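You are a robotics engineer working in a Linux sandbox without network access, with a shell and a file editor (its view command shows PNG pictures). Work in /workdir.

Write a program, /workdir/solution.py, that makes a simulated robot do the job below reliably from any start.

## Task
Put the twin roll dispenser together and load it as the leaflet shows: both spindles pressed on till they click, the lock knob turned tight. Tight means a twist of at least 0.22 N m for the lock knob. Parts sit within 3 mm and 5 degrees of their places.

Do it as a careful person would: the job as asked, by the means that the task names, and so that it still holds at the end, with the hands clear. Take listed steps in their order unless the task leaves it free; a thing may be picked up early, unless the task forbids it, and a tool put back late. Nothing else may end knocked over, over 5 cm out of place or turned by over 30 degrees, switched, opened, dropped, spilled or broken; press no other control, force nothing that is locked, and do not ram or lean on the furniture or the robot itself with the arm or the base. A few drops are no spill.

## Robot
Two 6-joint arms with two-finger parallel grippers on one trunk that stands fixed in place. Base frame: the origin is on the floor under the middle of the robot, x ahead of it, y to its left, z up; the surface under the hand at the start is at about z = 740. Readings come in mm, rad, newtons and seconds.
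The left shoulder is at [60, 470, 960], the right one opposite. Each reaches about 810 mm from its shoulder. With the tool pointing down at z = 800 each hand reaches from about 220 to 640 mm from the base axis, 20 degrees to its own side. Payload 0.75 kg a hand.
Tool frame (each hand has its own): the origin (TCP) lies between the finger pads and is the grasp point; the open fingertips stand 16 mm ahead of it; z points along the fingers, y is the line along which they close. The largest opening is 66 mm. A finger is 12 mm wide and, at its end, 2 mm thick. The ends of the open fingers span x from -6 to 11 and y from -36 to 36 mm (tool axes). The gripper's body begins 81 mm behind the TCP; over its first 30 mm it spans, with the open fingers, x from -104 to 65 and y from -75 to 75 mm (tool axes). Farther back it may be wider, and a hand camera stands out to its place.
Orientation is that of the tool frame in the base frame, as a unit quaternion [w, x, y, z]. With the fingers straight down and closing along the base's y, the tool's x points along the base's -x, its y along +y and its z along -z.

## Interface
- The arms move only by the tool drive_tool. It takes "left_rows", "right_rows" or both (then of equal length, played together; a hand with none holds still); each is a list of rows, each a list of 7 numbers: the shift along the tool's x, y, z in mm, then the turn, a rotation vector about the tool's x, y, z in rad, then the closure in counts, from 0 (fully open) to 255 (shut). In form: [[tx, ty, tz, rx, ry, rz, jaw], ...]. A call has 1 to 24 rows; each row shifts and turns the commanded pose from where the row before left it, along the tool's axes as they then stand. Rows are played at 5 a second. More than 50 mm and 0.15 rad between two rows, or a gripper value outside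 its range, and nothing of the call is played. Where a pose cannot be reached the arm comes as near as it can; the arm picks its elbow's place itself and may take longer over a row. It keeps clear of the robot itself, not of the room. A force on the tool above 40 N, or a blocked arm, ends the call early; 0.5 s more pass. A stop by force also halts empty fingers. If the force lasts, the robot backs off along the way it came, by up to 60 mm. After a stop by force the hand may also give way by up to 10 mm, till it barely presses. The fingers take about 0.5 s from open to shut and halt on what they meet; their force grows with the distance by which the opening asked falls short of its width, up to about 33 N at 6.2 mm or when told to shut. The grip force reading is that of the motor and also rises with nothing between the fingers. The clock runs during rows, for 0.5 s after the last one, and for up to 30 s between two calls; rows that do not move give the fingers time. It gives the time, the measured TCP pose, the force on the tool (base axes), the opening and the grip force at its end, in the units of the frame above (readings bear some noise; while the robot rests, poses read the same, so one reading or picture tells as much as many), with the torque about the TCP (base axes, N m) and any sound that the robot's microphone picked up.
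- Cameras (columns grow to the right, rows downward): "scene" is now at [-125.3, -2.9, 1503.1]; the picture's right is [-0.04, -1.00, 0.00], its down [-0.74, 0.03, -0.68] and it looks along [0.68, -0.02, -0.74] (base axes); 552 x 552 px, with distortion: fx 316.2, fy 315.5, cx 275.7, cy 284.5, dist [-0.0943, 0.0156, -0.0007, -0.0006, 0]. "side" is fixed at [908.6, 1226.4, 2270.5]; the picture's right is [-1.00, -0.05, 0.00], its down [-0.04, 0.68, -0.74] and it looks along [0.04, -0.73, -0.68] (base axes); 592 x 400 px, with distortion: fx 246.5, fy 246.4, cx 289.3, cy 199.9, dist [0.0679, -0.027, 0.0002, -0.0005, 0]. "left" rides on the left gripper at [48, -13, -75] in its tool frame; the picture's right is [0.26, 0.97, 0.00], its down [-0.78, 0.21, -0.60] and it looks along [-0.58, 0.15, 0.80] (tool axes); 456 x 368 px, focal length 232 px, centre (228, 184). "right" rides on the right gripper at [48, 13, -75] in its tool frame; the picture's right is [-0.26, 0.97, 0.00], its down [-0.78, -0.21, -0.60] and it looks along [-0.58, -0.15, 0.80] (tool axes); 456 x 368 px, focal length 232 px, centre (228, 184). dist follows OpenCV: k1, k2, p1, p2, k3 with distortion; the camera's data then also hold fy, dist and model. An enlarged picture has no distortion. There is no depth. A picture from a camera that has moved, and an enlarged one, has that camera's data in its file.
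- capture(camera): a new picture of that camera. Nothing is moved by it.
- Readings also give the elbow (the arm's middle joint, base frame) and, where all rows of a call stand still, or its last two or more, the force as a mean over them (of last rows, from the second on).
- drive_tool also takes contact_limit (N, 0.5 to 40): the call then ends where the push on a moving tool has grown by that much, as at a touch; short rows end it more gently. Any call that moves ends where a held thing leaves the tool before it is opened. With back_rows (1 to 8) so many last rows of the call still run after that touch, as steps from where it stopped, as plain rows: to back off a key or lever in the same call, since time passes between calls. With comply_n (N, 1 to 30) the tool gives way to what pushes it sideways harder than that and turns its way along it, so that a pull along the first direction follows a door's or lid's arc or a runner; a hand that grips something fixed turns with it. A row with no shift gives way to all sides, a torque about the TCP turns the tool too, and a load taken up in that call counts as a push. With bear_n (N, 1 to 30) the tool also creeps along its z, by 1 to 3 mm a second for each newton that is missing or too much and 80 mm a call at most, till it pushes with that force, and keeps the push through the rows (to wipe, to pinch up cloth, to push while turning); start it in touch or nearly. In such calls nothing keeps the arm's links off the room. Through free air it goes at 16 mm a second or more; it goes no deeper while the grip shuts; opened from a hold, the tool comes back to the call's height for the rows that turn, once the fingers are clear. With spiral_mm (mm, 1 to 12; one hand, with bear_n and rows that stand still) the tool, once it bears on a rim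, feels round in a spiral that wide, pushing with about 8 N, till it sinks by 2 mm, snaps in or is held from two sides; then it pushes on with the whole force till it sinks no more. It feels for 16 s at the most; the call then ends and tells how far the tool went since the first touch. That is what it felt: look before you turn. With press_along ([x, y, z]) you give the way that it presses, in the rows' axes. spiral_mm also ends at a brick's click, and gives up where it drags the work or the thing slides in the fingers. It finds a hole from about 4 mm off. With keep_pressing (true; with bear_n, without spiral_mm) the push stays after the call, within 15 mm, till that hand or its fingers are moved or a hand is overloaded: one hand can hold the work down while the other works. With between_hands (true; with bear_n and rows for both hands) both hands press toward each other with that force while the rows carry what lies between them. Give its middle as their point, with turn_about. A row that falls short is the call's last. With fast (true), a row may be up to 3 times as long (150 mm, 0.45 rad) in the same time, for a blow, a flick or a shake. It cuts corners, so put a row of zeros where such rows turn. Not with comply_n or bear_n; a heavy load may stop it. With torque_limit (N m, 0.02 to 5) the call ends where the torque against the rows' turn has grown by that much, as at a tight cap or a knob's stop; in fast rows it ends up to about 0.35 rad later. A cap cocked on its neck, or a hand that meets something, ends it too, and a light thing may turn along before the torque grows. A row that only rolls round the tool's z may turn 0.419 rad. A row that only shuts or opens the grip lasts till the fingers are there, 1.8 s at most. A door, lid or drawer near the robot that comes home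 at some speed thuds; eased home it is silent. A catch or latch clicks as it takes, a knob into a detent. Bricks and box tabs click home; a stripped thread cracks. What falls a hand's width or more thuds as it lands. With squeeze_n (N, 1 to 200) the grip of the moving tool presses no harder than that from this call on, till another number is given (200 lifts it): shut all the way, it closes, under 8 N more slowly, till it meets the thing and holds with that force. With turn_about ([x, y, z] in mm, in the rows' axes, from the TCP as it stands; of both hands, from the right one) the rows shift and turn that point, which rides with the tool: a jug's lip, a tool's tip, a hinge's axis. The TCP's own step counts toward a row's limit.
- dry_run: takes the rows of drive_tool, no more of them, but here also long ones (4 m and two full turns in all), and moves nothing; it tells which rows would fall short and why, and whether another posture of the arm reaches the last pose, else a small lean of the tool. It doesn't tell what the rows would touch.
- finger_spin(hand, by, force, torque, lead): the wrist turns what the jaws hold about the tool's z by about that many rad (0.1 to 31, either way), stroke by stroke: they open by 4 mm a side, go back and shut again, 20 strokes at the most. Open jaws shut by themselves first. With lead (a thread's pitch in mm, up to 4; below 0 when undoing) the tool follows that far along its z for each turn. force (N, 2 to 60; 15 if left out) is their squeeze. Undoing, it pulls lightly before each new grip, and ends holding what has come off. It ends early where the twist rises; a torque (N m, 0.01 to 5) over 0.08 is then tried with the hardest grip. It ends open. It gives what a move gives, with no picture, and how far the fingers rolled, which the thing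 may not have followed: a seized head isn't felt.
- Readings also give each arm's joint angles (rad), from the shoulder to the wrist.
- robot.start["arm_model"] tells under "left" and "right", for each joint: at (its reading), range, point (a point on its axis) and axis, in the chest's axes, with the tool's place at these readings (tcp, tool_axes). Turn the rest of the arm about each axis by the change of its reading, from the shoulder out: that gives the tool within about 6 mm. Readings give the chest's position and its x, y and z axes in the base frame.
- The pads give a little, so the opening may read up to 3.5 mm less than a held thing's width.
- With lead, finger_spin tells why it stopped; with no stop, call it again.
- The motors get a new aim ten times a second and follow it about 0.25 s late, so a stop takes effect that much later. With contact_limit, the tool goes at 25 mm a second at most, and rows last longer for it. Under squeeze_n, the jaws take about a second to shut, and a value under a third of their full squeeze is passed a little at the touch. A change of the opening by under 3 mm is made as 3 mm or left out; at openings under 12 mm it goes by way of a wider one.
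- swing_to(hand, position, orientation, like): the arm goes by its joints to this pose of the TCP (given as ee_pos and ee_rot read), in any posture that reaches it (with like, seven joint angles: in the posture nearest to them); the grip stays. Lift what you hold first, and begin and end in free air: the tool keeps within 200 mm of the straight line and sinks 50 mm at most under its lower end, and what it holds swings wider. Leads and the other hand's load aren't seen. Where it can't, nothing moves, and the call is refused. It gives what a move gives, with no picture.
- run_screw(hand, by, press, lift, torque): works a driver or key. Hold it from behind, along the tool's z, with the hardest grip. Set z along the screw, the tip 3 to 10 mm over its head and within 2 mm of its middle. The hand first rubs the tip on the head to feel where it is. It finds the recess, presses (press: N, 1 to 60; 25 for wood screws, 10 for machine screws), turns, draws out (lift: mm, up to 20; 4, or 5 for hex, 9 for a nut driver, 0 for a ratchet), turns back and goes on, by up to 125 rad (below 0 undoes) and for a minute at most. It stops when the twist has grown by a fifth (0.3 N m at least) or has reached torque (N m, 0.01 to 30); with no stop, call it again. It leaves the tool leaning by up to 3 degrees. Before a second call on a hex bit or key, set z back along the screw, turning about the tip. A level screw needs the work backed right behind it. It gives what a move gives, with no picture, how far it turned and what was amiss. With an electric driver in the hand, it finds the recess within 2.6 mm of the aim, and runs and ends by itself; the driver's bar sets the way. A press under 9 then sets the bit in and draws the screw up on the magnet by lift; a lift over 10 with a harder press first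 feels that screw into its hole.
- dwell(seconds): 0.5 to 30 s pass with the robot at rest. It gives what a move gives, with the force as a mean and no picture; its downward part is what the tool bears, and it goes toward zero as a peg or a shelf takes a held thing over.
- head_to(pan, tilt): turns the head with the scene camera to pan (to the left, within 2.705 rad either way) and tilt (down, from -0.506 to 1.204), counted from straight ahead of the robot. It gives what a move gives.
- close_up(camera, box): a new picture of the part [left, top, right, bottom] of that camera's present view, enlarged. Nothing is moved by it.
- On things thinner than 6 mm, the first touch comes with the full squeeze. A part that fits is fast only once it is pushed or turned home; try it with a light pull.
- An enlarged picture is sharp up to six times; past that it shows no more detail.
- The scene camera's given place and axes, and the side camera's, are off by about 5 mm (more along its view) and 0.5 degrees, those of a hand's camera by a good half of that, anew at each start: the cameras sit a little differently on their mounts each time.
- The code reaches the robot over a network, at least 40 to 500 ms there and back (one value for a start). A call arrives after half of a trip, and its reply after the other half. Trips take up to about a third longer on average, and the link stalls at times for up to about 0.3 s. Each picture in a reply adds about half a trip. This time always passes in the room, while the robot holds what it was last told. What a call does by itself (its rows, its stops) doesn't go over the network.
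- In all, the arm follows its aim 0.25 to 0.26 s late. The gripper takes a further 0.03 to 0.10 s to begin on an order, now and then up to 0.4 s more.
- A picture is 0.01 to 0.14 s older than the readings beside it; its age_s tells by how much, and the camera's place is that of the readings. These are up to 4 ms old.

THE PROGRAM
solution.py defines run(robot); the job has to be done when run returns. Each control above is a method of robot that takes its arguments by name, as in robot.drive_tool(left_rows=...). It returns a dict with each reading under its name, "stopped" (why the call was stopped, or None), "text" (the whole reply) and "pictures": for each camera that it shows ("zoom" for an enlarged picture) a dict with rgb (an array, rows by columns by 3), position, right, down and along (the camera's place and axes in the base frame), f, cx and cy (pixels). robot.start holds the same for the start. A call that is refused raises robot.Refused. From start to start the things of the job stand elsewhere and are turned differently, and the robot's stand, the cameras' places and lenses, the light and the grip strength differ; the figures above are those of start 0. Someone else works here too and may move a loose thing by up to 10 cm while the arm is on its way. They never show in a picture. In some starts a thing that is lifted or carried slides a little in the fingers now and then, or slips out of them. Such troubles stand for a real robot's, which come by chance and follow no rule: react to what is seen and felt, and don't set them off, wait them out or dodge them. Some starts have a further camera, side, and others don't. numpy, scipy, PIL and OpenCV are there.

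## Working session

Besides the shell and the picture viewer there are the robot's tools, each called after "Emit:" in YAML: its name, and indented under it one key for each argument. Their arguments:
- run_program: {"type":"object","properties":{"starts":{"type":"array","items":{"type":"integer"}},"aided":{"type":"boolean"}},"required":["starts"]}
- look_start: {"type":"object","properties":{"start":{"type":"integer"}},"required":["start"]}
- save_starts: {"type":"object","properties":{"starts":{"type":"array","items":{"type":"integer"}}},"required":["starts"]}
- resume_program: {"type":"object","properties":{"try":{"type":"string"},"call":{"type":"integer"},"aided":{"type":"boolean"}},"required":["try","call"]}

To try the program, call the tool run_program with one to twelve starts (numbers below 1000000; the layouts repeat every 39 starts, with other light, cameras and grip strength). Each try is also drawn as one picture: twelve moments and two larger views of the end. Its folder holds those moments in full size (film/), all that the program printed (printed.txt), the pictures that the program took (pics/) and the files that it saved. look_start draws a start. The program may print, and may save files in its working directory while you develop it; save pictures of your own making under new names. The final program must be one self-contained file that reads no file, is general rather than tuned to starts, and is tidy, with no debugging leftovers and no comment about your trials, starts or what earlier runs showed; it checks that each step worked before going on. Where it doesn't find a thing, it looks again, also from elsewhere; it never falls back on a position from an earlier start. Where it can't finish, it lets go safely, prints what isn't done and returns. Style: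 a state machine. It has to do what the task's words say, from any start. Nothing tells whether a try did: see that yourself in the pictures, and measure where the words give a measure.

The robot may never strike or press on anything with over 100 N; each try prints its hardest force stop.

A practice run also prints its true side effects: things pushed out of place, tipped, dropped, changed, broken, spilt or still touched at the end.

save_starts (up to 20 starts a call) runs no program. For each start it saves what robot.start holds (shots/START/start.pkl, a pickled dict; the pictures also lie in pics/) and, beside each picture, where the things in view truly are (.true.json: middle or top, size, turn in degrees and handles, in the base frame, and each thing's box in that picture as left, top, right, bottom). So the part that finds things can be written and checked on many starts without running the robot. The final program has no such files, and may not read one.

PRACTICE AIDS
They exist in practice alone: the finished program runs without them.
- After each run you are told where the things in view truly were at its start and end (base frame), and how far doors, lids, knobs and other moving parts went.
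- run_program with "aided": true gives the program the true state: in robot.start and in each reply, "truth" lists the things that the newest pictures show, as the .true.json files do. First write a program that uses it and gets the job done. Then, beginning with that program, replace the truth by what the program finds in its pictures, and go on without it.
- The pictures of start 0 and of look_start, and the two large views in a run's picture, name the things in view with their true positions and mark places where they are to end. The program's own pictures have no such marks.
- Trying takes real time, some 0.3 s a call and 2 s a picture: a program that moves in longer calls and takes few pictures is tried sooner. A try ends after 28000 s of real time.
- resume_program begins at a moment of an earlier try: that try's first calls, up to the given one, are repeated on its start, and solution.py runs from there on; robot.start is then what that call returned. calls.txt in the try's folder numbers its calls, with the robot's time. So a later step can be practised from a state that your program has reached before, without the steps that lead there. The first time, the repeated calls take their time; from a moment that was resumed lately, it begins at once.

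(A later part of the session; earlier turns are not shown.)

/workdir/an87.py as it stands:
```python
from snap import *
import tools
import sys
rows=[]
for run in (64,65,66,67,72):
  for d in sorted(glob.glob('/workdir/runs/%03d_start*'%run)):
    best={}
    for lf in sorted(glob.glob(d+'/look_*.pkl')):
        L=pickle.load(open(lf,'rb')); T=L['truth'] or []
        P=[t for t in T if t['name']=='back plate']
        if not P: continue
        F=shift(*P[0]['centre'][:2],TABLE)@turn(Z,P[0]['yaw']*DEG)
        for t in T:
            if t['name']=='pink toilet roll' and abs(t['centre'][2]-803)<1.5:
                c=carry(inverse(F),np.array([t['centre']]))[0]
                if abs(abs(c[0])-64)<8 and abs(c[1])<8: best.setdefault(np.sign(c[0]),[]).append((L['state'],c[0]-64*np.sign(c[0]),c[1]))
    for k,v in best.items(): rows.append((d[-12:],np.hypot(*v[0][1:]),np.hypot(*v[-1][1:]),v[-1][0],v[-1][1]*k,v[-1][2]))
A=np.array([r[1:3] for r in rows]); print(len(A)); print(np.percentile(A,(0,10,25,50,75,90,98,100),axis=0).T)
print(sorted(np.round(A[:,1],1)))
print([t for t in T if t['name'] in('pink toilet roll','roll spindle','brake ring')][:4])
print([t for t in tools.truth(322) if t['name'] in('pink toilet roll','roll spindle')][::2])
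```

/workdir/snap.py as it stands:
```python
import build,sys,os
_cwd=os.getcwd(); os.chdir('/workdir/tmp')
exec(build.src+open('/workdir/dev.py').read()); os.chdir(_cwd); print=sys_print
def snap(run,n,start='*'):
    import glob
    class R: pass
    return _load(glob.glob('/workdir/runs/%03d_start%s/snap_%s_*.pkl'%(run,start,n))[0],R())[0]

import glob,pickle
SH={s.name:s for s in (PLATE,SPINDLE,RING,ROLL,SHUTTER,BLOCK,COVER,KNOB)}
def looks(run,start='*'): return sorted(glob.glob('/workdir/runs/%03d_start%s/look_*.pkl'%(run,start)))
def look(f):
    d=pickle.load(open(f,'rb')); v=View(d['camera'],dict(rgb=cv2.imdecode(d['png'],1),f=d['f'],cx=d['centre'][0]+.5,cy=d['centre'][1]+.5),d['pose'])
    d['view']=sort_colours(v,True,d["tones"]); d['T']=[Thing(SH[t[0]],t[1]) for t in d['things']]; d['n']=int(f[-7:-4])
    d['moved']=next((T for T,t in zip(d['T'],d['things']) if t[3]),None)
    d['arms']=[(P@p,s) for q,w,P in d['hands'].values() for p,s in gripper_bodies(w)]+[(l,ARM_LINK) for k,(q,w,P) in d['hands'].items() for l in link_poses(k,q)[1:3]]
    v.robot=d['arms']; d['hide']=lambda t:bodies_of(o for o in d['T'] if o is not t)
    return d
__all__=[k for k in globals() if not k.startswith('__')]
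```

```bash
cd /workdir && cat src/60_plan*; grep -n "ON_PEG\|PEG_X" src/*
```

```text
# ----------------------------------------------------------------- planning

@dataclass
class Handling:
    """How a kind of part is held.

    One of the spots (in the part's frame) is brought to one of the contacts (in the
    tool frame) with the fingers leaning by one of the pitches (degrees). They come
    and go with the opening, and hold the width with the squeeze (N).
    """
    spots: list
    contacts: list
    pitches: tuple
    width: float
    opening: float
    squeeze: float = 200.0


HANDLING = {
    PLATE: Handling([(0, 0, 131)], [(4, 0, 7)], range(-20, 56, 15), 8, 36),
    SPINDLE: Handling([(0, 0, z) for z in (20, 70, 84)], [(4, 0, 4)], range(-45, 56, 10), 36, 62),
    RING: Handling([(0, 0, 8)], [(4, 0, 9.5)], range(-30, 41, 10), 56, 66),
    ROLL: Handling([(0, 0, 90)], [(4, -36, 5), (4, 36, 5)], (-38, -30, -15, 0, 15, 30, 38), 30, 46, 8),
    SHUTTER: Handling([(x, 0, 80) for x in (-28, 28)], [(4, 0, 8)], range(-40, 41, 10), 4, 12),
    COVER: Handling([(0, 0, 123)], [(4, 0, 10)], range(-30, 41, 10), 42, 60),
    KNOB: Handling([(0, 0, 15)], [(0, 0, 7)], range(-40, 41, 20), 33, 46),
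}
PICK_HOVER = 50.0
FARTHEST = 690.0
CLEARING = 2.0
PARKED = np.array([-0.78, -0.39, 1.9, 0.0, 1.63, 0.0])


@dataclass(eq=False)
class Seat:
    """A part's place in the plate's frame.

    A hand serves it up to reach from its shoulder. The part starts to go in
    at mouth above it, and may be let go from drop above it.
    """
    shape: Shape
    pose: np.ndarray
    reach: float
    mouth: float
    drop: float = 0.0
    part: Thing = None

    def goals(self):
        """The poses in the plate's frame in which a part fills this seat."""
        period = self.shape.period if self.shape in (SHUTTER, COVER) else 15 * DEG
        return self.pose @ turn(Z, np.arange(0, 2 * np.pi - 0.01, period))


def leaflet():
    """The seats in the order in which they are filled."""
    pegs = (-PEG_X, PEG_X)
    return [*(Seat(SPINDLE, shift(x, 0, FLOOR), 690, 16) for x in pegs),
            *(Seat(RING, shift(x, 0, FLOOR), 670, 104, 30) for x in pegs),
            *(Seat(ROLL, shift(x, 0, FLOOR + 10), 585, 94, 36) for x in pegs),
            Seat(SHUTTER, shift(*SLOT), 570, 13.6),
            Seat(COVER, shift(z=FLOOR), 640, POST_TOP - FLOOR),
            Seat(KNOB, shift(z=FLOOR + 131), 570, 8)]


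@dataclass(eq=False)
class Move:
    """A hand takes a thing by a grip (the tool's pose in the thing's frame) to a goal.

    With a seat the goal is in the plate's frame; without one it is a spot on the bench.
    The hand lets go from rise above the goal.
    """
    cost: float
    hand: Hand
    thing: Thing
    grip: np.ndarray
    goal: np.ndarray
    rise: float
    seat: Seat = None

    @property
    def hover(self):
        return self.seat.mouth + 7 if self.seat else 22.0


@functools.cache
def hand_points(width):
    return skin(gripper_bodies(width), 11)


def distance_from(side, poses):
    return length(poses[..., :2, 3] - shoulder(side)[:2])


def grips_for(thing):
    """Tool poses in a thing's frame by which it can be taken as it stands."""
    way, pose = HANDLING[thing.shape], thing.pose
    if lies(pose):
        skews = np.add.outer((0, 180), (-28, -14, 0, 14, 28)).reshape(-1, 1) * DEG
        facings = turn(Z, np.arctan2(pose[1, 2], pose[0, 2]) + skews) @ turn(X, np.array([-15, 0, 15]) * DEG)
    else:
        axes = make_pose(pose[:3, :3], 0) @ turn(X, np.pi * (lean(pose) > 90 * DEG))
        facings = axes @ turn(Z, np.arange(0, 360, {SHUTTER: 180, KNOB: 60}.get(thing.shape, 15)) * DEG)
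    attitudes = (facings.reshape(-1, 1, 4, 4) @ pointing(0, np.array(way.pitches) * DEG)).reshape(-1, 4, 4)
    tools = np.concatenate([shift(*spot) @ attitudes @ shift(*-np.array(contact))
                            for spot in carry(pose, np.array(way.spots)) for contact in way.contacts])
    tips = carry(tools, np.array([[x, side * (way.opening / 2 + 2), 16] for x in (-2, 10) for side in (-1, 1)]))
    back = np.maximum(thing.points[:, 2].min() + 1.5 - tips[..., 2].min(1), 0) / -tools[:, 2, 2]
    grips = (inverse(pose) @ tools @ shift(z=-back))[way.contacts[0][2] + back < 13.5]
    if thing.shape is ROLL:
        # Upright fingers go deep into the core; the more they lean, the sooner they meet its rim.
        grips = shift(z=np.interp(180 - lean(grips) / DEG, (0, 15, 30, 38), (-10, 0, 0, 3))) @ grips
    if thing.shape is KNOB:
        # The lobes of a lying knob are turned any way, so it is set upright before it gets the grip for the post.
        grips = grips[(abs(grips[:, 2, 1]) < 0.05) & ~(lies(pose) & (lean(grips) > 174 * DEG))]
    if thing.shape is SPINDLE:
        points = carry(grips, hand_points(way.opening))
        beside = (points[..., 2] > -3) & (points[..., 2] < SPINDLE.high[2] + 3)
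        grips = grips[~(beside & (length(points[..., :2]) < SPINDLE.high[0] + 2.5)).any(1)]
    return grips


def grip_costs(shape, grips, seated):
    """What speaks against some grips, for a part that goes to its seat or that is only put down."""
    if shape is SPINDLE:
        skew, off_middle = abs(grips[:, 2, 1]), abs(grips[:, 2, 3] - 70)
        return np.where(seated & ((skew > 0.12) | (off_middle > 25)), np.inf, 6 * skew + off_middle / 30)
    if shape in (ROLL, KNOB):
        # The steepest fingers hold a roll poorly; they are for one that nothing else reaches.
        steep = (shape is ROLL) & (lean(grips) < 146 * DEG)
        return np.where(lean(grips) > 174 * DEG, 0, np.inf if seated else 1 + 15 * steep)
    return 0.5 * grips[:, 0, 1] ** 2 * (shape is COVER)


def slanted(grips, inset=7.0, across=0.0, tilt=8.0):
    """Grips on the shutter once it is slanted about its corner under the fingers and set off from the slot's end."""
    end = np.sign(grips[..., 0, 3])
    corner = shift(end * SHUTTER.high[0])
    return corner @ shift(-end * inset, across) @ turn(Y, end * tilt * DEG) @ inverse(corner) @ grips


def due_for_rehold(shutter):
    """After every few mishaps the shutter is set right in the fingers, whatever the cameras show."""
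    return shutter.mishaps % 3 == 2


def platform_depth(hand, tools, points):
    """How deep the robot takes its gripper to be in its platform; it goes by its own readings."""
    return KEEP_OUT.depth(tool_pose(hand.side, hand.rig.calibration.joints(hand.side, tools)), points)


def levelled(poses, share):
    """Tool poses turned about the wrist, so that from the first to the last the load tilts no more than it must."""
    upward = unit(np.outer(1 - share, poses[0, 2, :3]) + np.outer(share, poses[-1, 2, :3]))
    upward = np.einsum("nij,nj->ni", poses[:, :3, :3], upward)
    righting = unit(np.cross(upward, (0, 0, 1))) * np.arccos(upward[:, 2:].clip(-1, 1))
    wrists = poses @ shift(z=-HAND)
    wrists[:, :3, :3] = Rotation.from_rotvec(righting).as_matrix() @ wrists[:, :3, :3]
    return wrists @ shift(z=HAND)


def arch_over(hand, poses, points, near, wide, load):
    """Raise a crossing until some points clear the near relief and, if the arm reaches, are well above the wide one.

    Gives the way up, across and down, the clearance that it lacks, and whether it is sound.
    """
    steps = np.arange(len(poses))
    slope = 10 * np.maximum(abs(steps - steps[:, None]) - 1, 0)
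    ends = poses[[0, -1]]
    easy = min(575, 595 - 80 * load)
    stretches = length(hand.wrists(shift(z=near.depth(ends, points).clip(0) + 12) @ ends)).clip(easy, 601)
    stretches = np.interp(steps / steps[-1], (0, 0.4, 0.6, 1), (stretches[0], easy, easy, stretches[1]))

    def arch(need):
        lift = (need.clip(0, 300) - slope).max(1)
        return np.minimum(np.maximum.accumulate(lift), np.maximum.accumulate(lift[::-1])[::-1])

    def raised(heights, at=steps):
        """Joint angles and poses that the arm takes to raise some poses, and how far it strays from the vertical."""
        aims = shift(z=heights) @ poses[at]
        q = hand.joints(aims, stretches[at])
        tools = hand.rig.calibration.tool(hand.side, q)
        miss = (tools - aims)[..., :3, :]
        return q, tools, length(miss[..., 3]) + 300 * length(miss[..., 2])

    ladder = np.arange(0, 240, 8.0)
    ceiling = np.r_[0, ladder][(raised(ladder[:, None])[2] < 60).cumprod(0).sum(0)]
    lift = least = wanted = np.zeros(len(poses))
    for again in range(3):
        _, tools, stray = raised(lift)
        if stray.max() > 1 or not again:
            touching = np.maximum(near.depth(tools, points) + 1.3 * near.margin,
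                                  platform_depth(hand, tools, hand_points(hand.OPENING)) + 8)
            least = np.maximum(least, arch(lift + touching))
            wanted = np.maximum(wanted, arch(lift + wide.depth(tools, points) + 32))
            lift = np.maximum(least, np.minimum(wanted, (ceiling + slope).min(1)))
    up, down = (np.r_[np.linspace(0, height, int(height / 16) + 2), height] for height in lift[[0, -1]])
    q, path, stray = raised(np.r_[up, lift[::3], down[::-1]], np.r_[[0] * len(up), steps[::3], [-1] * len(down)])
    sound = (within_limits(q, 0.08).all() and abs(np.diff(q, axis=0)).max() < 0.45 and stray.max() < 80
             and (near.depth(path[stray > 5], points) < 0).all())
    return path, np.maximum(wanted - lift, 0).mean() + stray.mean() / 8, sound


def route(hand, start, end, points, near, wide, load=0.0):
    """Tool poses from start to end that take some points over a relief, and whether that way is sound.

    The heavier the load, the less the arm stretches on the way.
    """
    first, last = hand.joints(np.array([start, end]))
    rows = int((abs(last - first) / (0.045, 0.08, 0.08, 0.1, 0.1, 0.1)).max()) + 4
    share = (1 - np.cos(np.linspace(0, np.pi, 3 * rows + 1))) / 2
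    ways = []
    for level, tuck in itertools.product((True, False), (0, 0.3, 0.6)):
        bulge = np.outer(np.sin(np.pi * share), (0, -tuck, tuck, 0, 0, 0))
        poses = hand.rig.calibration.tool(hand.side, first + np.outer(share, last - first) + bulge)
        path, lack, sound = arch_over(hand, levelled(poses, share) if level else poses, points, near, wide, load)
        ways.append((not sound, not level if sound else level, lack + 5 * tuck, path))
        if sound and lack < 1.5 or tuck == 0.6 and not min(way[0] for way in ways):
            break
    flawed, *_, path = min(ways, key=lambda way: way[:3])
    return path, not flawed


class Planner:
    """Finds moves for one thing among all the others."""

    def __init__(self, rig, bench, thing):
        self.rig, self.bench, self.thing = rig, bench, thing
        self.tight, self.near, self.wide = (bench.relief(margin, thing) for margin in (3, 9, 21))
        self.points = hand_points(HANDLING[thing.shape].opening)
        if thing.carrier:
            self.grips, self.picking = inverse(thing.local)[None], {thing.carrier: np.zeros(1)}
        else:
            grips = grips_for(thing)
            variety = min(thing.mishaps, 3) * np.random.default_rng(thing.mishaps).random(len(grips))
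            tools = thing.pose @ grips
            picking = {hand: self.effort(hand, tools, variety + self.lifting(hand, tools), PICK_HOVER)[0]
                       for hand in rig.hands.values()}
            usable = np.isfinite(list(picking.values())).any(0)
            self.grips = grips[usable]
            self.picking = {hand: cost[usable] for hand, cost in picking.items() if np.isfinite(cost).any()}

    def lifting(self, hand, tools):
        """What it costs that the shoulder may stall in lifting the thing from some tool poses."""
        excess = burden(hand.side, self.rig.calibration.joints(hand.side, tools), self.bench.mass(self.thing)) - 10.5
        return np.where(excess < 1.3, 14 * np.maximum(excess, 0) ** 2, np.inf)

    def strain(self, hand, tools, hover):
        """How awkward tool poses are; the heavier the thing, the more bent the elbow has to be."""
        q, above = (self.rig.calibration.joints(hand.side, shift(z=height) @ tools) for height in (0, hover))
        cost = strain(q) + strain(above) + 0.6 * (np.pi - lean(tools)) ** 2
        bend = q[..., 2] - 0.2 - 1.15 * self.bench.mass(self.thing)
        return np.where(bend > 0, cost + 40 * np.maximum(0.25 - bend, 0) ** 2, np.inf)

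    def effort(self, hand, tools, cost, hover, drop=0.0):
        """Some costs plus what it takes to reach tool poses, and how far above each the hand has to stop."""
        cost = cost + np.zeros(tools.shape[:-2])
        cost[np.isfinite(cost)] += self.strain(hand, tools[np.isfinite(cost)], hover)
        tried = np.isfinite(cost) & (cost <= np.sort(cost, axis=None)[:1200][-1])
        rise, crowded = np.full(cost.shape, np.inf), np.zeros(cost.shape)
        rise[tried] = np.maximum(self.tight.depth(tools[tried], self.points) + 1, 0)
        clear = rise <= drop
        clear[clear] = platform_depth(hand, tools[clear], self.points) < 0
        crowded[clear] = self.near.depth(tools[clear], self.points) > rise[clear]
        return np.where(clear, cost + rise / 25 + crowded, np.inf), rise

    def moves(self, goals, goal_costs, seat=None):
        """The best few moves of each hand to one of the goals."""
        frame = self.bench.one(PLATE).pose if seat else UPRIGHT
        hover, drop = (seat.mouth + 10, seat.drop) if seat else (PICK_HOVER, 8 * bool(self.thing.carrier))
        for hand, picking in self.picking.items() if len(goals) else ():
            cost = goal_costs[:, None] + picking + grip_costs(self.thing.shape, self.grips, bool(seat))
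            if self.thing.shape is ROLL:
                # A roll swings round to leaning fingers, so its goal has to be in reach of upright ones too.
                cost[np.ix_(distance_from(hand.side, frame @ goals) > 560, lean(self.grips) < 174 * DEG)] = np.inf
            if self.thing.shape is SHUTTER and seat:
                cost += self.strain(hand, frame @ goals[:, None] @ slanted(self.grips), hover)
            cost, rise = self.effort(hand, frame @ goals[:, None] @ self.grips, cost, hover, drop)
            for i in np.argsort(cost.min(1))[:12]:
                for j in np.argsort(cost[i])[:2]:
                    if np.isfinite(cost[i, j]):
                        yield Move(cost[i, j], hand, self.thing, self.grips[j], goals[i], rise[i, j], seat)

    def to_seats(self, seats):
        return [move for seat in seats for move in self.moves(seat.goals(), np.zeros(len(seat.goals())), seat)]

    def free_spots(self, rest, yaws, room, gone=()):
        """Poses in which the thing would rest on bare wood with some room around it, once some parts are gone."""
        x, y = np.mgrid[240:640:15, -660:661:15].reshape(2, -1, 1)
        spots = (shift(x, y, TABLE) @ turn(Z, yaws)).reshape(-1, 4, 4)
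        free = cv2.erode(np.uint8(self.bench.bare), disc(6 / CELL)) > 0
        free &= self.bench.relief(room, self.thing, *gone).heights <= TABLE
        rim = cv2.convexHull(np.float32(carry(rest, self.thing.shape.points)[:, :2]))[:, 0]
        rim = along_loop(np.pad(rim, ((0, 0), (0, 1))), 20)[0]
        for scale in (0, 0.33, 0.67, 1):
            centred = rim.mean(0) + scale * (rim - rim.mean(0))
            spots = spots[Relief.lookup(free, carry(spots, centred)).all(1)]
        return spots @ rest

    def crowding(self, spots, room, gone=()):
        """What it costs that some spots have no room around them; the knob rolls, so it also shuns the bench's edge."""
        cost = 1.0 * (self.bench.relief(room, self.thing, *gone).depth(spots, self.thing.shape.points[::3]) > 5)
        if self.thing.shape is KNOB:
            inland = CELL * cv2.distanceTransform(np.uint8(self.bench.top), cv2.DIST_L2, 3)
            cost += np.maximum(150 - Relief.lookup(inland, spots[:, :3, 3]), 0) / 50
        return cost

    def to_stopover(self, seats, station):
        """Moves that put the thing down where a hand can take it on to a seat of the plate at a station."""
        shape = self.thing.shape
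        if shape is SHUTTER or not self.picking:
            return []
        grips = grips_for(Thing(shape, shift(z=TABLE) @ shape.rests[0]))
        goals = station @ np.concatenate([seat.goals() for seat in seats])
        fitting = {hand: self.effort(hand, goals[:, None] @ grips, grip_costs(shape, grips, True),
                                     seats[0].mouth + 10, seats[0].drop)[0].min(0) for hand in self.rig.hands.values()}
        fitting = {hand: cost for hand, cost in fitting.items() if np.isfinite(cost).any()}
        spots = self.free_spots(shape.rests[0], np.arange(0, 360, 30) * DEG, 15)
        for hands in (self.picking, fitting):
            spots = spots[sum((distance_from(hand.side, spots) < FARTHEST for hand in hands), np.zeros(len(spots))) > 0]
        spots = spots[~in_the_way(shape, spots, station, 12)]
        spots = np.random.default_rng(0).permutation(spots)[:400]
        onward = np.full(len(spots), np.inf)
        for hand, cost in fitting.items():
            tools = spots[:, None] @ grips[np.isfinite(cost)]
            onward = np.minimum(onward, (cost[np.isfinite(cost)] + self.strain(hand, tools, PICK_HOVER)).min(1))
        onward += self.crowding(spots, 36) + in_the_way(shape, spots, station, 60)
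        return list(self.moves(spots, onward + 3))

    def aside(self, parts, rest):
        """Moves that put the thing down well away from some parts; a held shutter rests only in its block."""
        if rest is SHUTTER.rests[0]:
            slots = self.bench.one(BLOCK).pose @ turn(Z, np.array([0, np.pi])) @ rest
            return list(self.moves(slots, np.zeros(2))) if self.thing.carrier else []
        spots = np.random.default_rng(0).permutation(self.free_spots(rest, np.arange(0, 360, 30) * DEG, 21))[:400]
        nearest = np.min([length(spots[:, :3, 3] - thing.middle) for thing in (*parts, self.bench.one(PLATE))], 0)
        return list(self.moves(spots, np.maximum(400 - nearest, 0) / 50 + self.crowding(spots, 45)))

    def to_station(self, seats, limit, movable):
        """Moves that bring the plate to where its remoteness and the clearing of that spot cost less than a limit."""
        plate = self.thing
        spots = self.free_spots(UPRIGHT, heading(plate.pose) + np.arange(-180, 180, 10) * DEG, 15, movable)
        costs = remoteness(self.bench, seats, spots)
        spots, costs = spots[costs < limit], costs[costs < limit]
        costs += sum(CLEARING * in_the_way(part.shape, part.pose, spots) for part in movable)
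        spots, costs = spots[costs < limit], costs[costs < limit]
        costs += abs(wrap(heading(spots) - heading(plate.pose))) + length(spots[:, :3, 3] - plate.pose[:3, 3]) / 400
        costs += 1.5 * self.crowding(spots, 30, movable) + 1.0 * self.crowding(spots, 60, movable)
        best = np.argsort(costs)
        best = np.r_[best[:150], best[150::len(best) // 300 + 1]]
        return list(self.moves(spots[best], costs[best]))

    def carrying(self, move, start):
        """The route by which a move carries its thing from a tool pose to above its goal."""
        frame = self.bench.one(PLATE).pose if move.seat else UPRIGHT
        points = carry(inverse(self.thing.pose @ move.grip), skin(self.bench.with_riders(self.thing), 16))
        return route(move.hand, start, shift(z=move.hover) @ frame @ move.goal @ move.grip,
                     np.vstack([self.points, points]), self.near, self.wide, self.bench.mass(self.thing))

    def works(self, move):
        """Whether the hand gets to the thing, and with it to the goal."""
        pick = self.thing.pose @ move.grip
        parked = self.rig.calibration.tool(move.hand.side, PARKED)
        return self.carrying(move, pick)[1] and (self.thing.carrier or route(
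            move.hand, parked, shift(z=PICK_HOVER) @ pick, self.points, self.near, self.wide)[1])


def in_the_way(shape, poses, stations, room=0.0):
    """Whether a part would be under the plate at a station, or too near it to be picked up later."""
    corners = shape.points[::len(shape.points) // 24 + 1]
    points = carry(inverse(stations) @ poses, np.vstack([corners * (1, 1, share) for share in (0.25, 0.5, 0.75, 1)]))
    gap = (abs(points[..., :2]) - PLATE.high[:2]).max(-1).min(-1)
    return gap < room + (70 if shape is KNOB else 18)


def remoteness(bench, seats, plate_poses):
    """How hard it would be to fill some seats with the plate at these poses.

    The plate can be moved again before the closing, so until then the closing counts no more
    than such a move; with both rolls on, that move is about as much as an arm can lift.
    """
    loading = closing = 0
    for seat in seats:
        costs = []
        parts = bench.loose(seat.shape)
        distances = np.array([[distance_from(side, part.pose) for part in parts] or [0] for side in SIDES])
        for side, far in zip(SIDES, (distances > np.maximum(FARTHEST, distances.min(0))).mean(1)):
            beyond = distance_from(side, plate_poses @ seat.pose) - seat.reach
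            costs.append((np.maximum(beyond + 60, 0) / 45) ** 2 + 20 * (beyond > 0)
                         + far * {SHUTTER: 100, ROLL: 40, KNOB: 20, COVER: 10}.get(seat.shape, 4))
        if seat.shape in (SHUTTER, COVER, KNOB):
            closing = closing + np.minimum(*costs)
        else:
            loading = loading + np.minimum(*costs)
    rolls = sum(seat.shape is ROLL for seat in seats)
    return loading + np.minimum(closing, (np.inf, 25, 12)[rolls] + closing / 40)


@contextlib.contextmanager
def supposing(thing, local, carrier=None):
    """Plan as if a thing stood somewhere else."""
    before, thing.carrier, thing.local = (thing.carrier, thing.local), carrier, local
    try:
        yield
    finally:
        thing.carrier, thing.local = before


def first_that_works(options, sequel=None, tries=8):
    """The cheapest of some (move, planner) pairs that works and after which the sequel finds a way on."""
    for move, planner in sorted(options, key=lambda option: option[0].cost):
        if not planner.works(move):
            continue
        if move.seat or not sequel:
            return move
        with supposing(move.thing, move.goal):
            goes_on = sequel(move.thing)
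        tries -= 1
        if goes_on or not tries:
            return move if goes_on else None
    return None


class Strategy:
    """Chooses the next move toward filling the empty seats in their order.

    The plate is brought to a station that both hands reach well; small parts that lie there
    are put aside first. Then each part goes to its seat, by a stopover if it needs another grip.
    """

    def __init__(self, rig, bench, empty):
        self.rig, self.bench, self.empty = rig, bench, empty
        self.plate, self.shape = bench.one(PLATE), empty[0].shape

    def seats(self, shape):
        return [seat for seat in self.empty if seat.shape is shape]

    def next_move(self):
        held = next((thing for thing in self.bench.things if isinstance(thing.carrier, Hand)), None)
        if held:
            return self.going_on(held)
        for stray in filter(self.bench.astray, self.bench.things):
            if move := self.going_on(stray):
                return move
        parts = self.bench.loose(self.shape)
        if self.shape is KNOB:
            return self.fitting(parts) or self.turning_over(*parts) or self.making_room(parts)
        movable = [part for shape in (SPINDLE, RING, ROLL, KNOB) for part in self.bench.loose(shape)]
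        hurdle = np.interp(self.bench.mass(self.plate), (0.27, 0.6, 0.7), (3, 8, 18))
        move = self.shifting_plate(remoteness(self.bench, self.empty, self.plate.pose) - hurdle, movable)
        if self.shape is COVER and not move and not self.knob_follows():
            move = (self.clearing(self.bench.one(KNOB), self.plate.pose, lambda _: self.knob_follows())
                    or self.shifting_plate(np.inf, movable, lambda _: self.fitting(parts) and self.knob_follows()))
        return (move or self.fitting(parts) or self.making_room(parts)
                or self.shifting_plate(np.inf, movable, lambda _: self.fitting(parts)))

    def going_on(self, part):
        """The best move for a part in the hand or astray; after repeated mishaps it is put down for a new grip."""
        if part is self.plate:
            return self.shifting_plate(np.inf, []) or self.putting_aside(part)
        move = part.shape is self.shape and self.fitting([part])
        if part.shape is SHUTTER:
            return part.carrier and (not move or due_for_rehold(part)) and self.putting_aside(part, UPRIGHT) or move
        if move and not (part.carrier and part.mishaps > 1):
            return move
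        return self.clearing(part, self.plate.pose) or self.putting_aside(part) or move

    def putting_aside(self, part, *rests):
        """A move that puts a part down anywhere, in one of some ways or else in any way that it can rest."""
        planner = Planner(self.rig, self.bench, part)
        for rest in rests or part.shape.rests + part.shape.tumbles:
            if move := first_that_works([(move, planner) for move in planner.aside([], rest)]):
                return move
        return None

    def turning_over(self, knob, far=True):
        """A move that lays an overturned knob on its side, from where it can be set upright, or that leads to one."""
        if lean(knob.pose) < 30 * DEG:
            return None
        planner = Planner(self.rig, self.bench, knob)
        on_side, on_top = ([(move, planner) for move in planner.aside([], rest)] for rest in KNOB.tumbles[::2])
        return (first_that_works(on_side, lambda _: self.fitting([knob]), 16)
                or far and first_that_works(on_top, lambda _: self.turning_over(knob, False)))

    def knob_follows(self):
        """Whether the knob can still be fitted once the cover is on and the plate cannot be moved any more."""
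        with supposing(self.bench.one(COVER), self.empty[0].pose, self.plate):
            return not self.bench.one(KNOB) or Strategy(self.rig, self.bench, self.empty[1:]).next_move()

    def fitting(self, parts, stopovers=True):
        """The best move for one of some parts toward its seat."""
        seats, planners = self.seats(self.shape), [Planner(self.rig, self.bench, part) for part in parts]
        options = [(move, planner) for planner in planners for move in planner.to_seats(seats)]
        move = first_that_works(options)
        if stopovers and (not move or move.cost > 4.5):
            options += [(move, planner) for planner in planners for move in planner.to_stopover(seats, self.plate.pose)]
            move = first_that_works(options, lambda part: self.fitting([part], False))
        return move

    def clearing(self, part, station, sequel=None):
        """A move that takes a part out of the way of the plate at a station."""
        planner = Planner(self.rig, self.bench, part)
        moves = planner.to_stopover(self.seats(part.shape), station)
        return first_that_works([(move, planner) for move in moves], sequel, 3)

    def clearing_all(self, parts, station):
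        """The first of the moves that take some parts out of the way; some may have to go before others can."""
        moves = [move for part in parts if (move := self.clearing(part, station))]
        stuck = [part for part in parts if all(move.thing is not part for move in moves)]
        with contextlib.ExitStack() as stack:
            for move in moves:
                stack.enter_context(supposing(move.thing, move.goal))
            if not moves or stuck and not self.clearing_all(stuck, station):
                return None
        return min(moves, key=lambda move: move.cost)

    def making_room(self, parts):
        """A move of a neighbour after which one of some parts can be fitted."""
        others = [thing for thing in self.bench.things
                  if thing.shape is not self.shape and self.seats(thing.shape) and not thing.carrier]
        for thing in sorted(others, key=lambda thing: min(length(thing.middle - part.middle) for part in parts))[:3]:
            planner = Planner(self.rig, self.bench, thing)
            options = [(move, planner) for move in planner.aside(parts, thing.shape.rests[0])]
            if move := first_that_works(options, lambda _: self.fitting(parts), 2):
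                return move
        return None

    def shifting_plate(self, limit, movable, sequel=None):
        """A move of the plate to a station that costs less than a limit, or of a part that lies there."""
        planner = Planner(self.rig, self.bench, self.plate)
        moves = planner.to_station(self.empty, limit, movable) if limit > 0 else []
        for move in sorted(moves, key=lambda move: move.cost)[:24:2]:
            blockers = [part for part in movable if in_the_way(part.shape, part.pose, move.goal)]
            if not first_that_works([(move, planner)], None if blockers else sequel):
                continue
            if first := self.clearing_all(blockers, move.goal) if blockers else move:
                return first
        return None
src/40_shapes.py:87:PEG_X, FLOOR, ROOF, POST_TOP = 64.0, 4.0, 119.0, 143.0
src/40_shapes.py:98:     *(lathe((6, FLOOR), (6, 20), x=x, sides=16) for x in (-PEG_X, PEG_X))],
src/45_vision.py:23:ON_PEG = np.array([0.5, 0.5, 5, 0.01, 0.01, 0.005])
src/50_bench.py:209:            score = judge(seen, views, self.hiding(part), ON_PEG * (1, 1, 1, 1 + 3 * flat, 1, 1), frame=seen.pose)
src/60_plan.py:58:    pegs = (-PEG_X, PEG_X)
```

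```bash
cd /workdir && grep -n "PEG_X\|64" an86.py an87.py | head; cat an86.py; sed -n 1,200p dev.py
```

```text
an87.py:5:for run in (64,65,66,67,72):
an87.py:16:                if abs(abs(c[0])-64)<8 and abs(c[1])<8: best.setdefault(np.sign(c[0]),[]).append((L['state'],c[0]-64*np.sign(c[0]),c[1]))
from snap import *
import sys,collections
rows=[]
for run in map(int,sys.argv[2:]):
  for d in sorted(glob.glob('/workdir/runs/%03d_start*'%run)):
    for sf in sorted(glob.glob(d+'/snap_*_check.pkl')):
        n=int(sf.split('/')[-1].split('_')[1]); lf=d+'/look_%03d.pkl'%(n+1)
        if not os.path.exists(lf) or pickle.load(open(lf,'rb'))['state']!='check': continue
        L=look(lf); part=L['moved']
        if part is None or part.shape is SHUTTER: continue
        B=Bench(); B.things=L['T']; P=B.one(PLATE)
        for T,t in zip(L['T'],L['things']):
            if t[2] is True: T.put_on(P)
        if part.shape is not COVER: B.track(P,[L['view']])
        tr_=[t for t in L['truth'] or [] if KIND.get(t['name']) is part.shape]; t=min(tr_,key=lambda t:length(np.array(t['centre'])-part.middle)) if tr_ else None
        out=[]
        for lat in (0.5,3):
            seen=Thing(part.shape,part.pose); sc=_judge(seen,[L['view']],B.hiding(part),ON_PEG*(lat/.5,lat/.5,1,1,1,1),frame=seen.pose) or 0
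            out+=[sc,(seen.middle-part.middle)[2],lean(seen.pose)/DEG]
        rows.append((part.shape.name,d[-12:],n,t['centre'][2]-part.middle[2] if t else np.nan,*out))
pickle.dump(rows,open(sys.argv[1],'wb'))
# ---- dev only
import pickle as _pk, time as _tm, os as _os, sys as _sys, traceback as _tb, io as _io
np.set_printoptions(precision=2,suppress=True,linewidth=200)
_T=[]; sys_print=print
def print(*a): pass
def tr(*a):
    s=' '.join(('%.2f'%x if isinstance(x,(float,np.floating)) else str(x)) for x in a); _T.append(s); open('trace.txt','a').write(s+'\n')
class Logged:
    def __init__(s,robot):
        s.r=robot; s.start=robot.start; s.Refused=robot.Refused; s.n=0; s.t=robot.start.get('time',0); s.last=robot.start; s.truth=None
    def __getattr__(s,k):
        f=getattr(s.r,k)
        def g(**a):
            r=f(**a); s.n+=1; s.t=r.get('time',s.t); s.truth=r.get('truth',s.truth)
            if 'time' in r:
                s.last=r; h=a.get('hand') or ('left' if 'left_rows' in a else 'right')
                ex=[l for l in r['text'].split('\n') if not l.startswith(('time','left','right','chest','head','stops so far')) or 'turned' in l or 'rolled' in l]
                open('calls.log','a').write('%d %.1f %s %s %s p%s F%s w%s g%s %s %s\n'%(s.n,s.t,k,h,{x:y for x,y in a.items() if x not in('left_rows','right_rows','position','orientation','like','hand')},r[h+'_ee_pos'],r[h+'_ft_force'],r[h+'_grip_width'],r[h+'_finger_force'],r['stopped'] or '',ex or ''))
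                if ex or r['stopped']: tr('   !',s.n,r['stopped'] or '',' | '.join(ex)[:300])
            return r
        return g
def _consts():
    d={k:v for k,v in globals().items() if isinstance(v,(type,Shape,Solid)) and getattr(v,'__module__',__name__)==__name__}
    return d
def _save(job,R,state):
    ids={id(v):k for k,v in _consts().items()}; ids[id(R)]='robot'
    class P(_pk.Pickler):
        def persistent_id(s,o): return ids.get(id(o))
    import zlib
    b=_io.BytesIO(); P(b).dump((job,R.n,state)); open('snap_%d_%s.pkl'%(R.n,state),'wb').write(zlib.compress(b.getvalue(),1))
def _load(path,R):
    import zlib
    class U(_pk.Unpickler):
        def persistent_load(s,k): return R if k=='robot' else globals()[k]
    return U(_io.BytesIO(zlib.decompress(open(path,'rb').read()))).load()
exec(open('/workdir/viz.py').read())
_state=['']
_look=Job.look
def _l(s,*a,**k):
    v=_look(s,*a,**k); R=s.rig.robot
    for x in v:
        cv2.imwrite('v_%d_%s.jpg'%(R.n,x.camera),overlay(x,s.bench.things,[],2)[...,::-1],[1,88])
        _pk.dump(dict(camera=x.camera,png=cv2.imencode('.png',x.rgb)[1],pose=x.pose,f=x.f,centre=x.centre,tones=dict(s.wood_tones),truth=R.truth,state=_state[0],
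            hands={k:(h.q,h.width,h.pose) for k,h in s.rig.hands.items()},things=[(t.shape.name,t.pose,getattr(t.carrier,'side',t.carrier is not None),t is (s.move and s.move.thing)) for t in s.bench.things]),open('look_%03d.pkl'%R.n,'wb'))
    return v
Job.look=_l
_judge=judge; _quiet=[0]
def judge(thing,views,hiding,*a,**k):
    b=thing.pose; m=thing.middle; r=_judge(thing,views,hiding,*a,**k)
    if 'reaches' not in k and (views[0].size[0]<1000 or length(thing.middle-m)>2 or (r or 0)<.6):
        tr('   fit',thing.shape.name,[v.camera[0] for v in views],r if r is None else round(r,2),thing.middle-m,as_step(thing.pose@inverse(b))[3:]/DEG)
    return r
_bm=Bench.map_the_rest
def _m(s,view):
    _bm(s,view); hiding=[]
    H=s.relief(3).heights-TABLE
    cv2.imwrite('map.jpg',np.vstack([cv2.resize(overlay(view,s.things,hiding,1),None,fx=.6,fy=.6,interpolation=cv2.INTER_AREA)[::-1,::-1,::-1],cv2.resize(np.uint8(np.dstack([s.top*100,s.bare*100,np.clip(H*.8+(H>0)*50,0,255)])),(1020,480),interpolation=cv2.INTER_NEAREST)[::-1,::-1]]))
Bench.map_the_rest=_m
def st(job,tag):
    m=job.move; h=m.hand; r=inverse(job.goal())@m.thing.pose; L=job.rig.robot.last
    tr('   ',tag,'rel',r[:3,3].round(1),(as_step(r)[3:]/DEG).round(1),'F',L.get(h.side+'_mean force',L[h.side+'_ft_force']),'w',h.width,*(['Tz',h.twist] if m.thing.shape is KNOB else []))
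def near(job,thing):
    T=[t for t in job.rig.robot.truth or [] if KIND.get(t['name']) is thing.shape]
    return min(T,key=lambda t:length(np.array(t['centre'])-thing.middle)) if T else None
def tru(job,tag,save=True):
    m=job.move; V=job.look('scene',around(np.vstack([m.thing.points,job.plate.points]),8)); t=near(job,m.thing); p=near(job,job.plate)
    if save: cv2.imwrite('e_%s.jpg'%tag,overlay(V[0],job.bench.things,[],2)[...,::-1])
    if t and p: tr('    true',tag,(np.array(t['centre'])-p['centre'])-(carry(job.goal(),m.thing.shape.middle[None])[0]-job.plate.middle),'tilt',t['tilt'],'yaw',t['yaw'],'plate',p['centre'],p['yaw'],p['tilt'])
_go=Hand.go; _job=[None]
def _g(s,pose,*a,**k):
    r=_go(s,pose,*a,**k); J=_job[0]
    if (len(a)>1 or k.get('push') is not None) and J and J.move and J.move.thing.carrier is s: st(J,'%d p%d to %.0f'%(s.rig.robot.n,a[1] if len(a)>1 else k['push'],(inverse(J.goal())@pose@J.move.thing.local)[2,3]))
    return r
Hand.go=_g
_roll=Hand.roll
def _r(s,a,*b,**k):
    r=_roll(s,a,*b,**k)
    if abs(a)<.1: tr('      twist',s.twist,s.forces[2])
    return r
Hand.roll=_r
def run(robot):
    R=Logged(robot); t0=_tm.time()
    if R.t>0:
        w=open('/workdir/resume.txt').read().split(); job,R.n,name=_load(w[0],R); job.__dict__={'first_hold':job.move and inverse(job.move.grip),'strokes':0,'snug':False,**job.__dict__}; state=getattr(job,w[1] if len(w)>1 else name)
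    else: job=Job(R); state=job.calibrate
    _job[0]=job
    if _os.path.exists('/workdir/hook.py'): exec(open('/workdir/hook.py').read(),globals())
    if globals().get("EXP"): EXP(job); state=None
    try:
        while state:
            _save(job,R,state.__name__); m=job.move; name=_state[0]=state.__name__
            if globals().get('STOP') and STOP(job,name): break
            tr('%d %.0fs %s'%(R.n,R.t,name),*([m.thing.shape.name,m.hand.side,'seat' if m.seat else 'spot %s'%m.goal[:2,3],'cost %.1f pitch %d->%d rise %d'%(m.cost,180-lean(m.thing.pose@m.grip)/DEG,180-lean(job.goal()@m.grip)/DEG,m.rise)] if name=='approach' else []))
            try: state=state()
            except Trouble as e: tr('TROUBLE',e); state=job.after(e)
            if name=='calibrate': tr('    sightings',[sum(x[0]==k for x in job.rig.calibration.sightings) for k in SIDES])
            if name in('rehold','grip','align','slot_in','confirm_slot','press','thread','screw','regrip','tighten') and job.move: st(job,name) if name!='grip' else tr('    w',job.move.hand.width)
    except Exception: tr(_tb.format_exc()[-900:])
    tr('end %d calls %.0fs sim %.0fs real'%(R.n,R.t,_tm.time()-t0),'seated',sum(bool(s.part) for s in job.seats))
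    sys_print('\n'.join([l for l in _T[:-1] if l.startswith(('TROUBLE','Trace'))][-4:]+_T[-1:]))
```

```bash
cd /workdir && cat an90.py; ls runs/076_start313 runs/078_start313; cat runs/076_start313/printed.txt
```

```text
from snap import *
import re
rows=[]
for run in (64,65,66,67,70,71,72):
  for d in sorted(glob.glob('/workdir/runs/%03d_start*'%run)):
    tr_=open(d+'/trace.txt').read()
    for sf in sorted(glob.glob(d+'/snap_*_press.pkl')):
        n=int(sf.split('/')[-1].split('_')[1]); J=_load(sf,type('R',(),{})())[0]; h=J.move.hand; T=J.tool_at(0)
        seg=re.search(r'\n%d \d+s press\n(.*?)\n\d+ \d+s '%n,tr_,re.S).group(1); ps=[int(x) for x in re.findall(r' p(\d+) to',seg)]; F=[float(x) for x in re.findall(r'F \[.*?,.*?, (.*?)\]',seg)]
        q=h.joints(T[None]); pts=hand_points(36); cmd=[tool_pose(h.side,q-h.SAG*joint_loads(h.side,q,h.load-p/9.81)+np.array([0,1,1,0,0,0])*0.012) for p in (max(ps),)]
        rows.append((float(platform_depth(h,T[None],pts)[0]),float(KEEP_OUT.depth(cmd[0],pts)[0]),max(ps),max(F),'click' in seg and 'TROUBLE' in seg,d[-12:],n,round(180-lean(T)/DEG),link_poses(h.side,q[0])[4][:3,3].round(),(cmd[0][0]-tool_pose(h.side,q[0]))[:3,3].round()))
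rows.sort(key=lambda r:-r[0])
for r in rows[:14]: print(*[round(x) if isinstance(x,float) else x for x in r])
print('hardest')
for r in sorted(rows,key=lambda r:-r[2])[:12]: print(*[round(x) if isinstance(x,float) else x for x in r])
print(len(rows),np.percentile([r[2] for r in rows],(10,50,90)))
runs/076_start313:
calls.txt
film
film.png
pics
printed.txt
solution.py

runs/078_start313:
calls.log
calls.txt
film
film.png
look_062.pkl
look_063.pkl
look_086.pkl
look_087.pkl
look_113.pkl
look_114.pkl
look_138.pkl
look_139.pkl
look_165.pkl
look_166.pkl
look_194.pkl
look_195.pkl
look_203.pkl
look_204.pkl
look_210.pkl
look_211.pkl
look_221.pkl
look_233.pkl
look_234.pkl
look_242.pkl
look_243.pkl
look_246.pkl
look_247.pkl
look_286.pkl
map.jpg
pics
press.txt
printed.txt
snap_0_calibrate.pkl
snap_101_release.pkl
snap_103_survey.pkl
snap_110_approach.pkl
snap_110_check.pkl
snap_110_choose.pkl
snap_114_grip.pkl
snap_119_transport.pkl
snap_121_lower.pkl
snap_125_release.pkl
snap_127_survey.pkl
snap_134_approach.pkl
snap_134_check.pkl
snap_134_choose.pkl
snap_139_grip.pkl
snap_144_transport.pkl
snap_147_lower.pkl
snap_152_release.pkl
snap_154_survey.pkl
snap_161_approach.pkl
snap_161_check.pkl
snap_161_choose.pkl
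snap_166_grip.pkl
snap_171_transport.pkl
snap_175_lower.pkl
snap_181_release.pkl
snap_183_survey.pkl
snap_191_approach.pkl
snap_191_check.pkl
snap_191_choose.pkl
snap_195_grip.pkl
snap_200_transport.pkl
snap_202_align.pkl
snap_214_enter.pkl
snap_216_press.pkl
snap_221_release.pkl
snap_223_survey.pkl
snap_230_approach.pkl
snap_230_check.pkl
snap_230_choose.pkl
snap_234_grip.pkl
snap_239_transport.pkl
snap_241_align.pkl
snap_249_enter.pkl
snap_278_press.pkl
snap_286_release.pkl
snap_288_survey.pkl
snap_54_survey.pkl
snap_58_approach.pkl
snap_58_check.pkl
snap_58_choose.pkl
snap_63_grip.pkl
snap_68_transport.pkl
snap_70_lower.pkl
snap_73_release.pkl
snap_75_survey.pkl
snap_82_approach.pkl
snap_82_check.pkl
snap_82_choose.pkl
snap_87_grip.pkl
snap_92_transport.pkl
snap_96_lower.pkl
solution.py
trace.txt
v_113_left.jpg
v_114_scene.jpg
v_138_left.jpg
v_139_scene.jpg
v_165_left.jpg
v_166_scene.jpg
v_194_left.jpg
v_195_scene.jpg
v_203_left.jpg
v_204_scene.jpg
v_210_left.jpg
v_211_scene.jpg
v_221_left.jpg
v_233_left.jpg
v_234_scene.jpg
v_242_left.jpg
v_243_scene.jpg
v_246_left.jpg
v_247_scene.jpg
v_286_left.jpg
v_62_left.jpg
v_63_scene.jpg
v_86_left.jpg
v_87_scene.jpg
Setback: the spindle did not click.
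Setback: the spindle did not click.
Setback: the left hand did not get to its aim.
Setback: the spindle is no longer where it was.
Setback: the spindle did not click.
Setback: the left hand was stopped: stopped in row 14 (left hand): the force on the tool passed its limit at 40 N (the readings are from after the stop); the commanded pose is now the measured one.
Setback: the left hand was stopped: stopped in row 17 (left hand): the force on the tool passed its limit at 40 N (the readings are from after the stop); the commanded pose is now the measured one.
The dispenser is put together and loaded.
```

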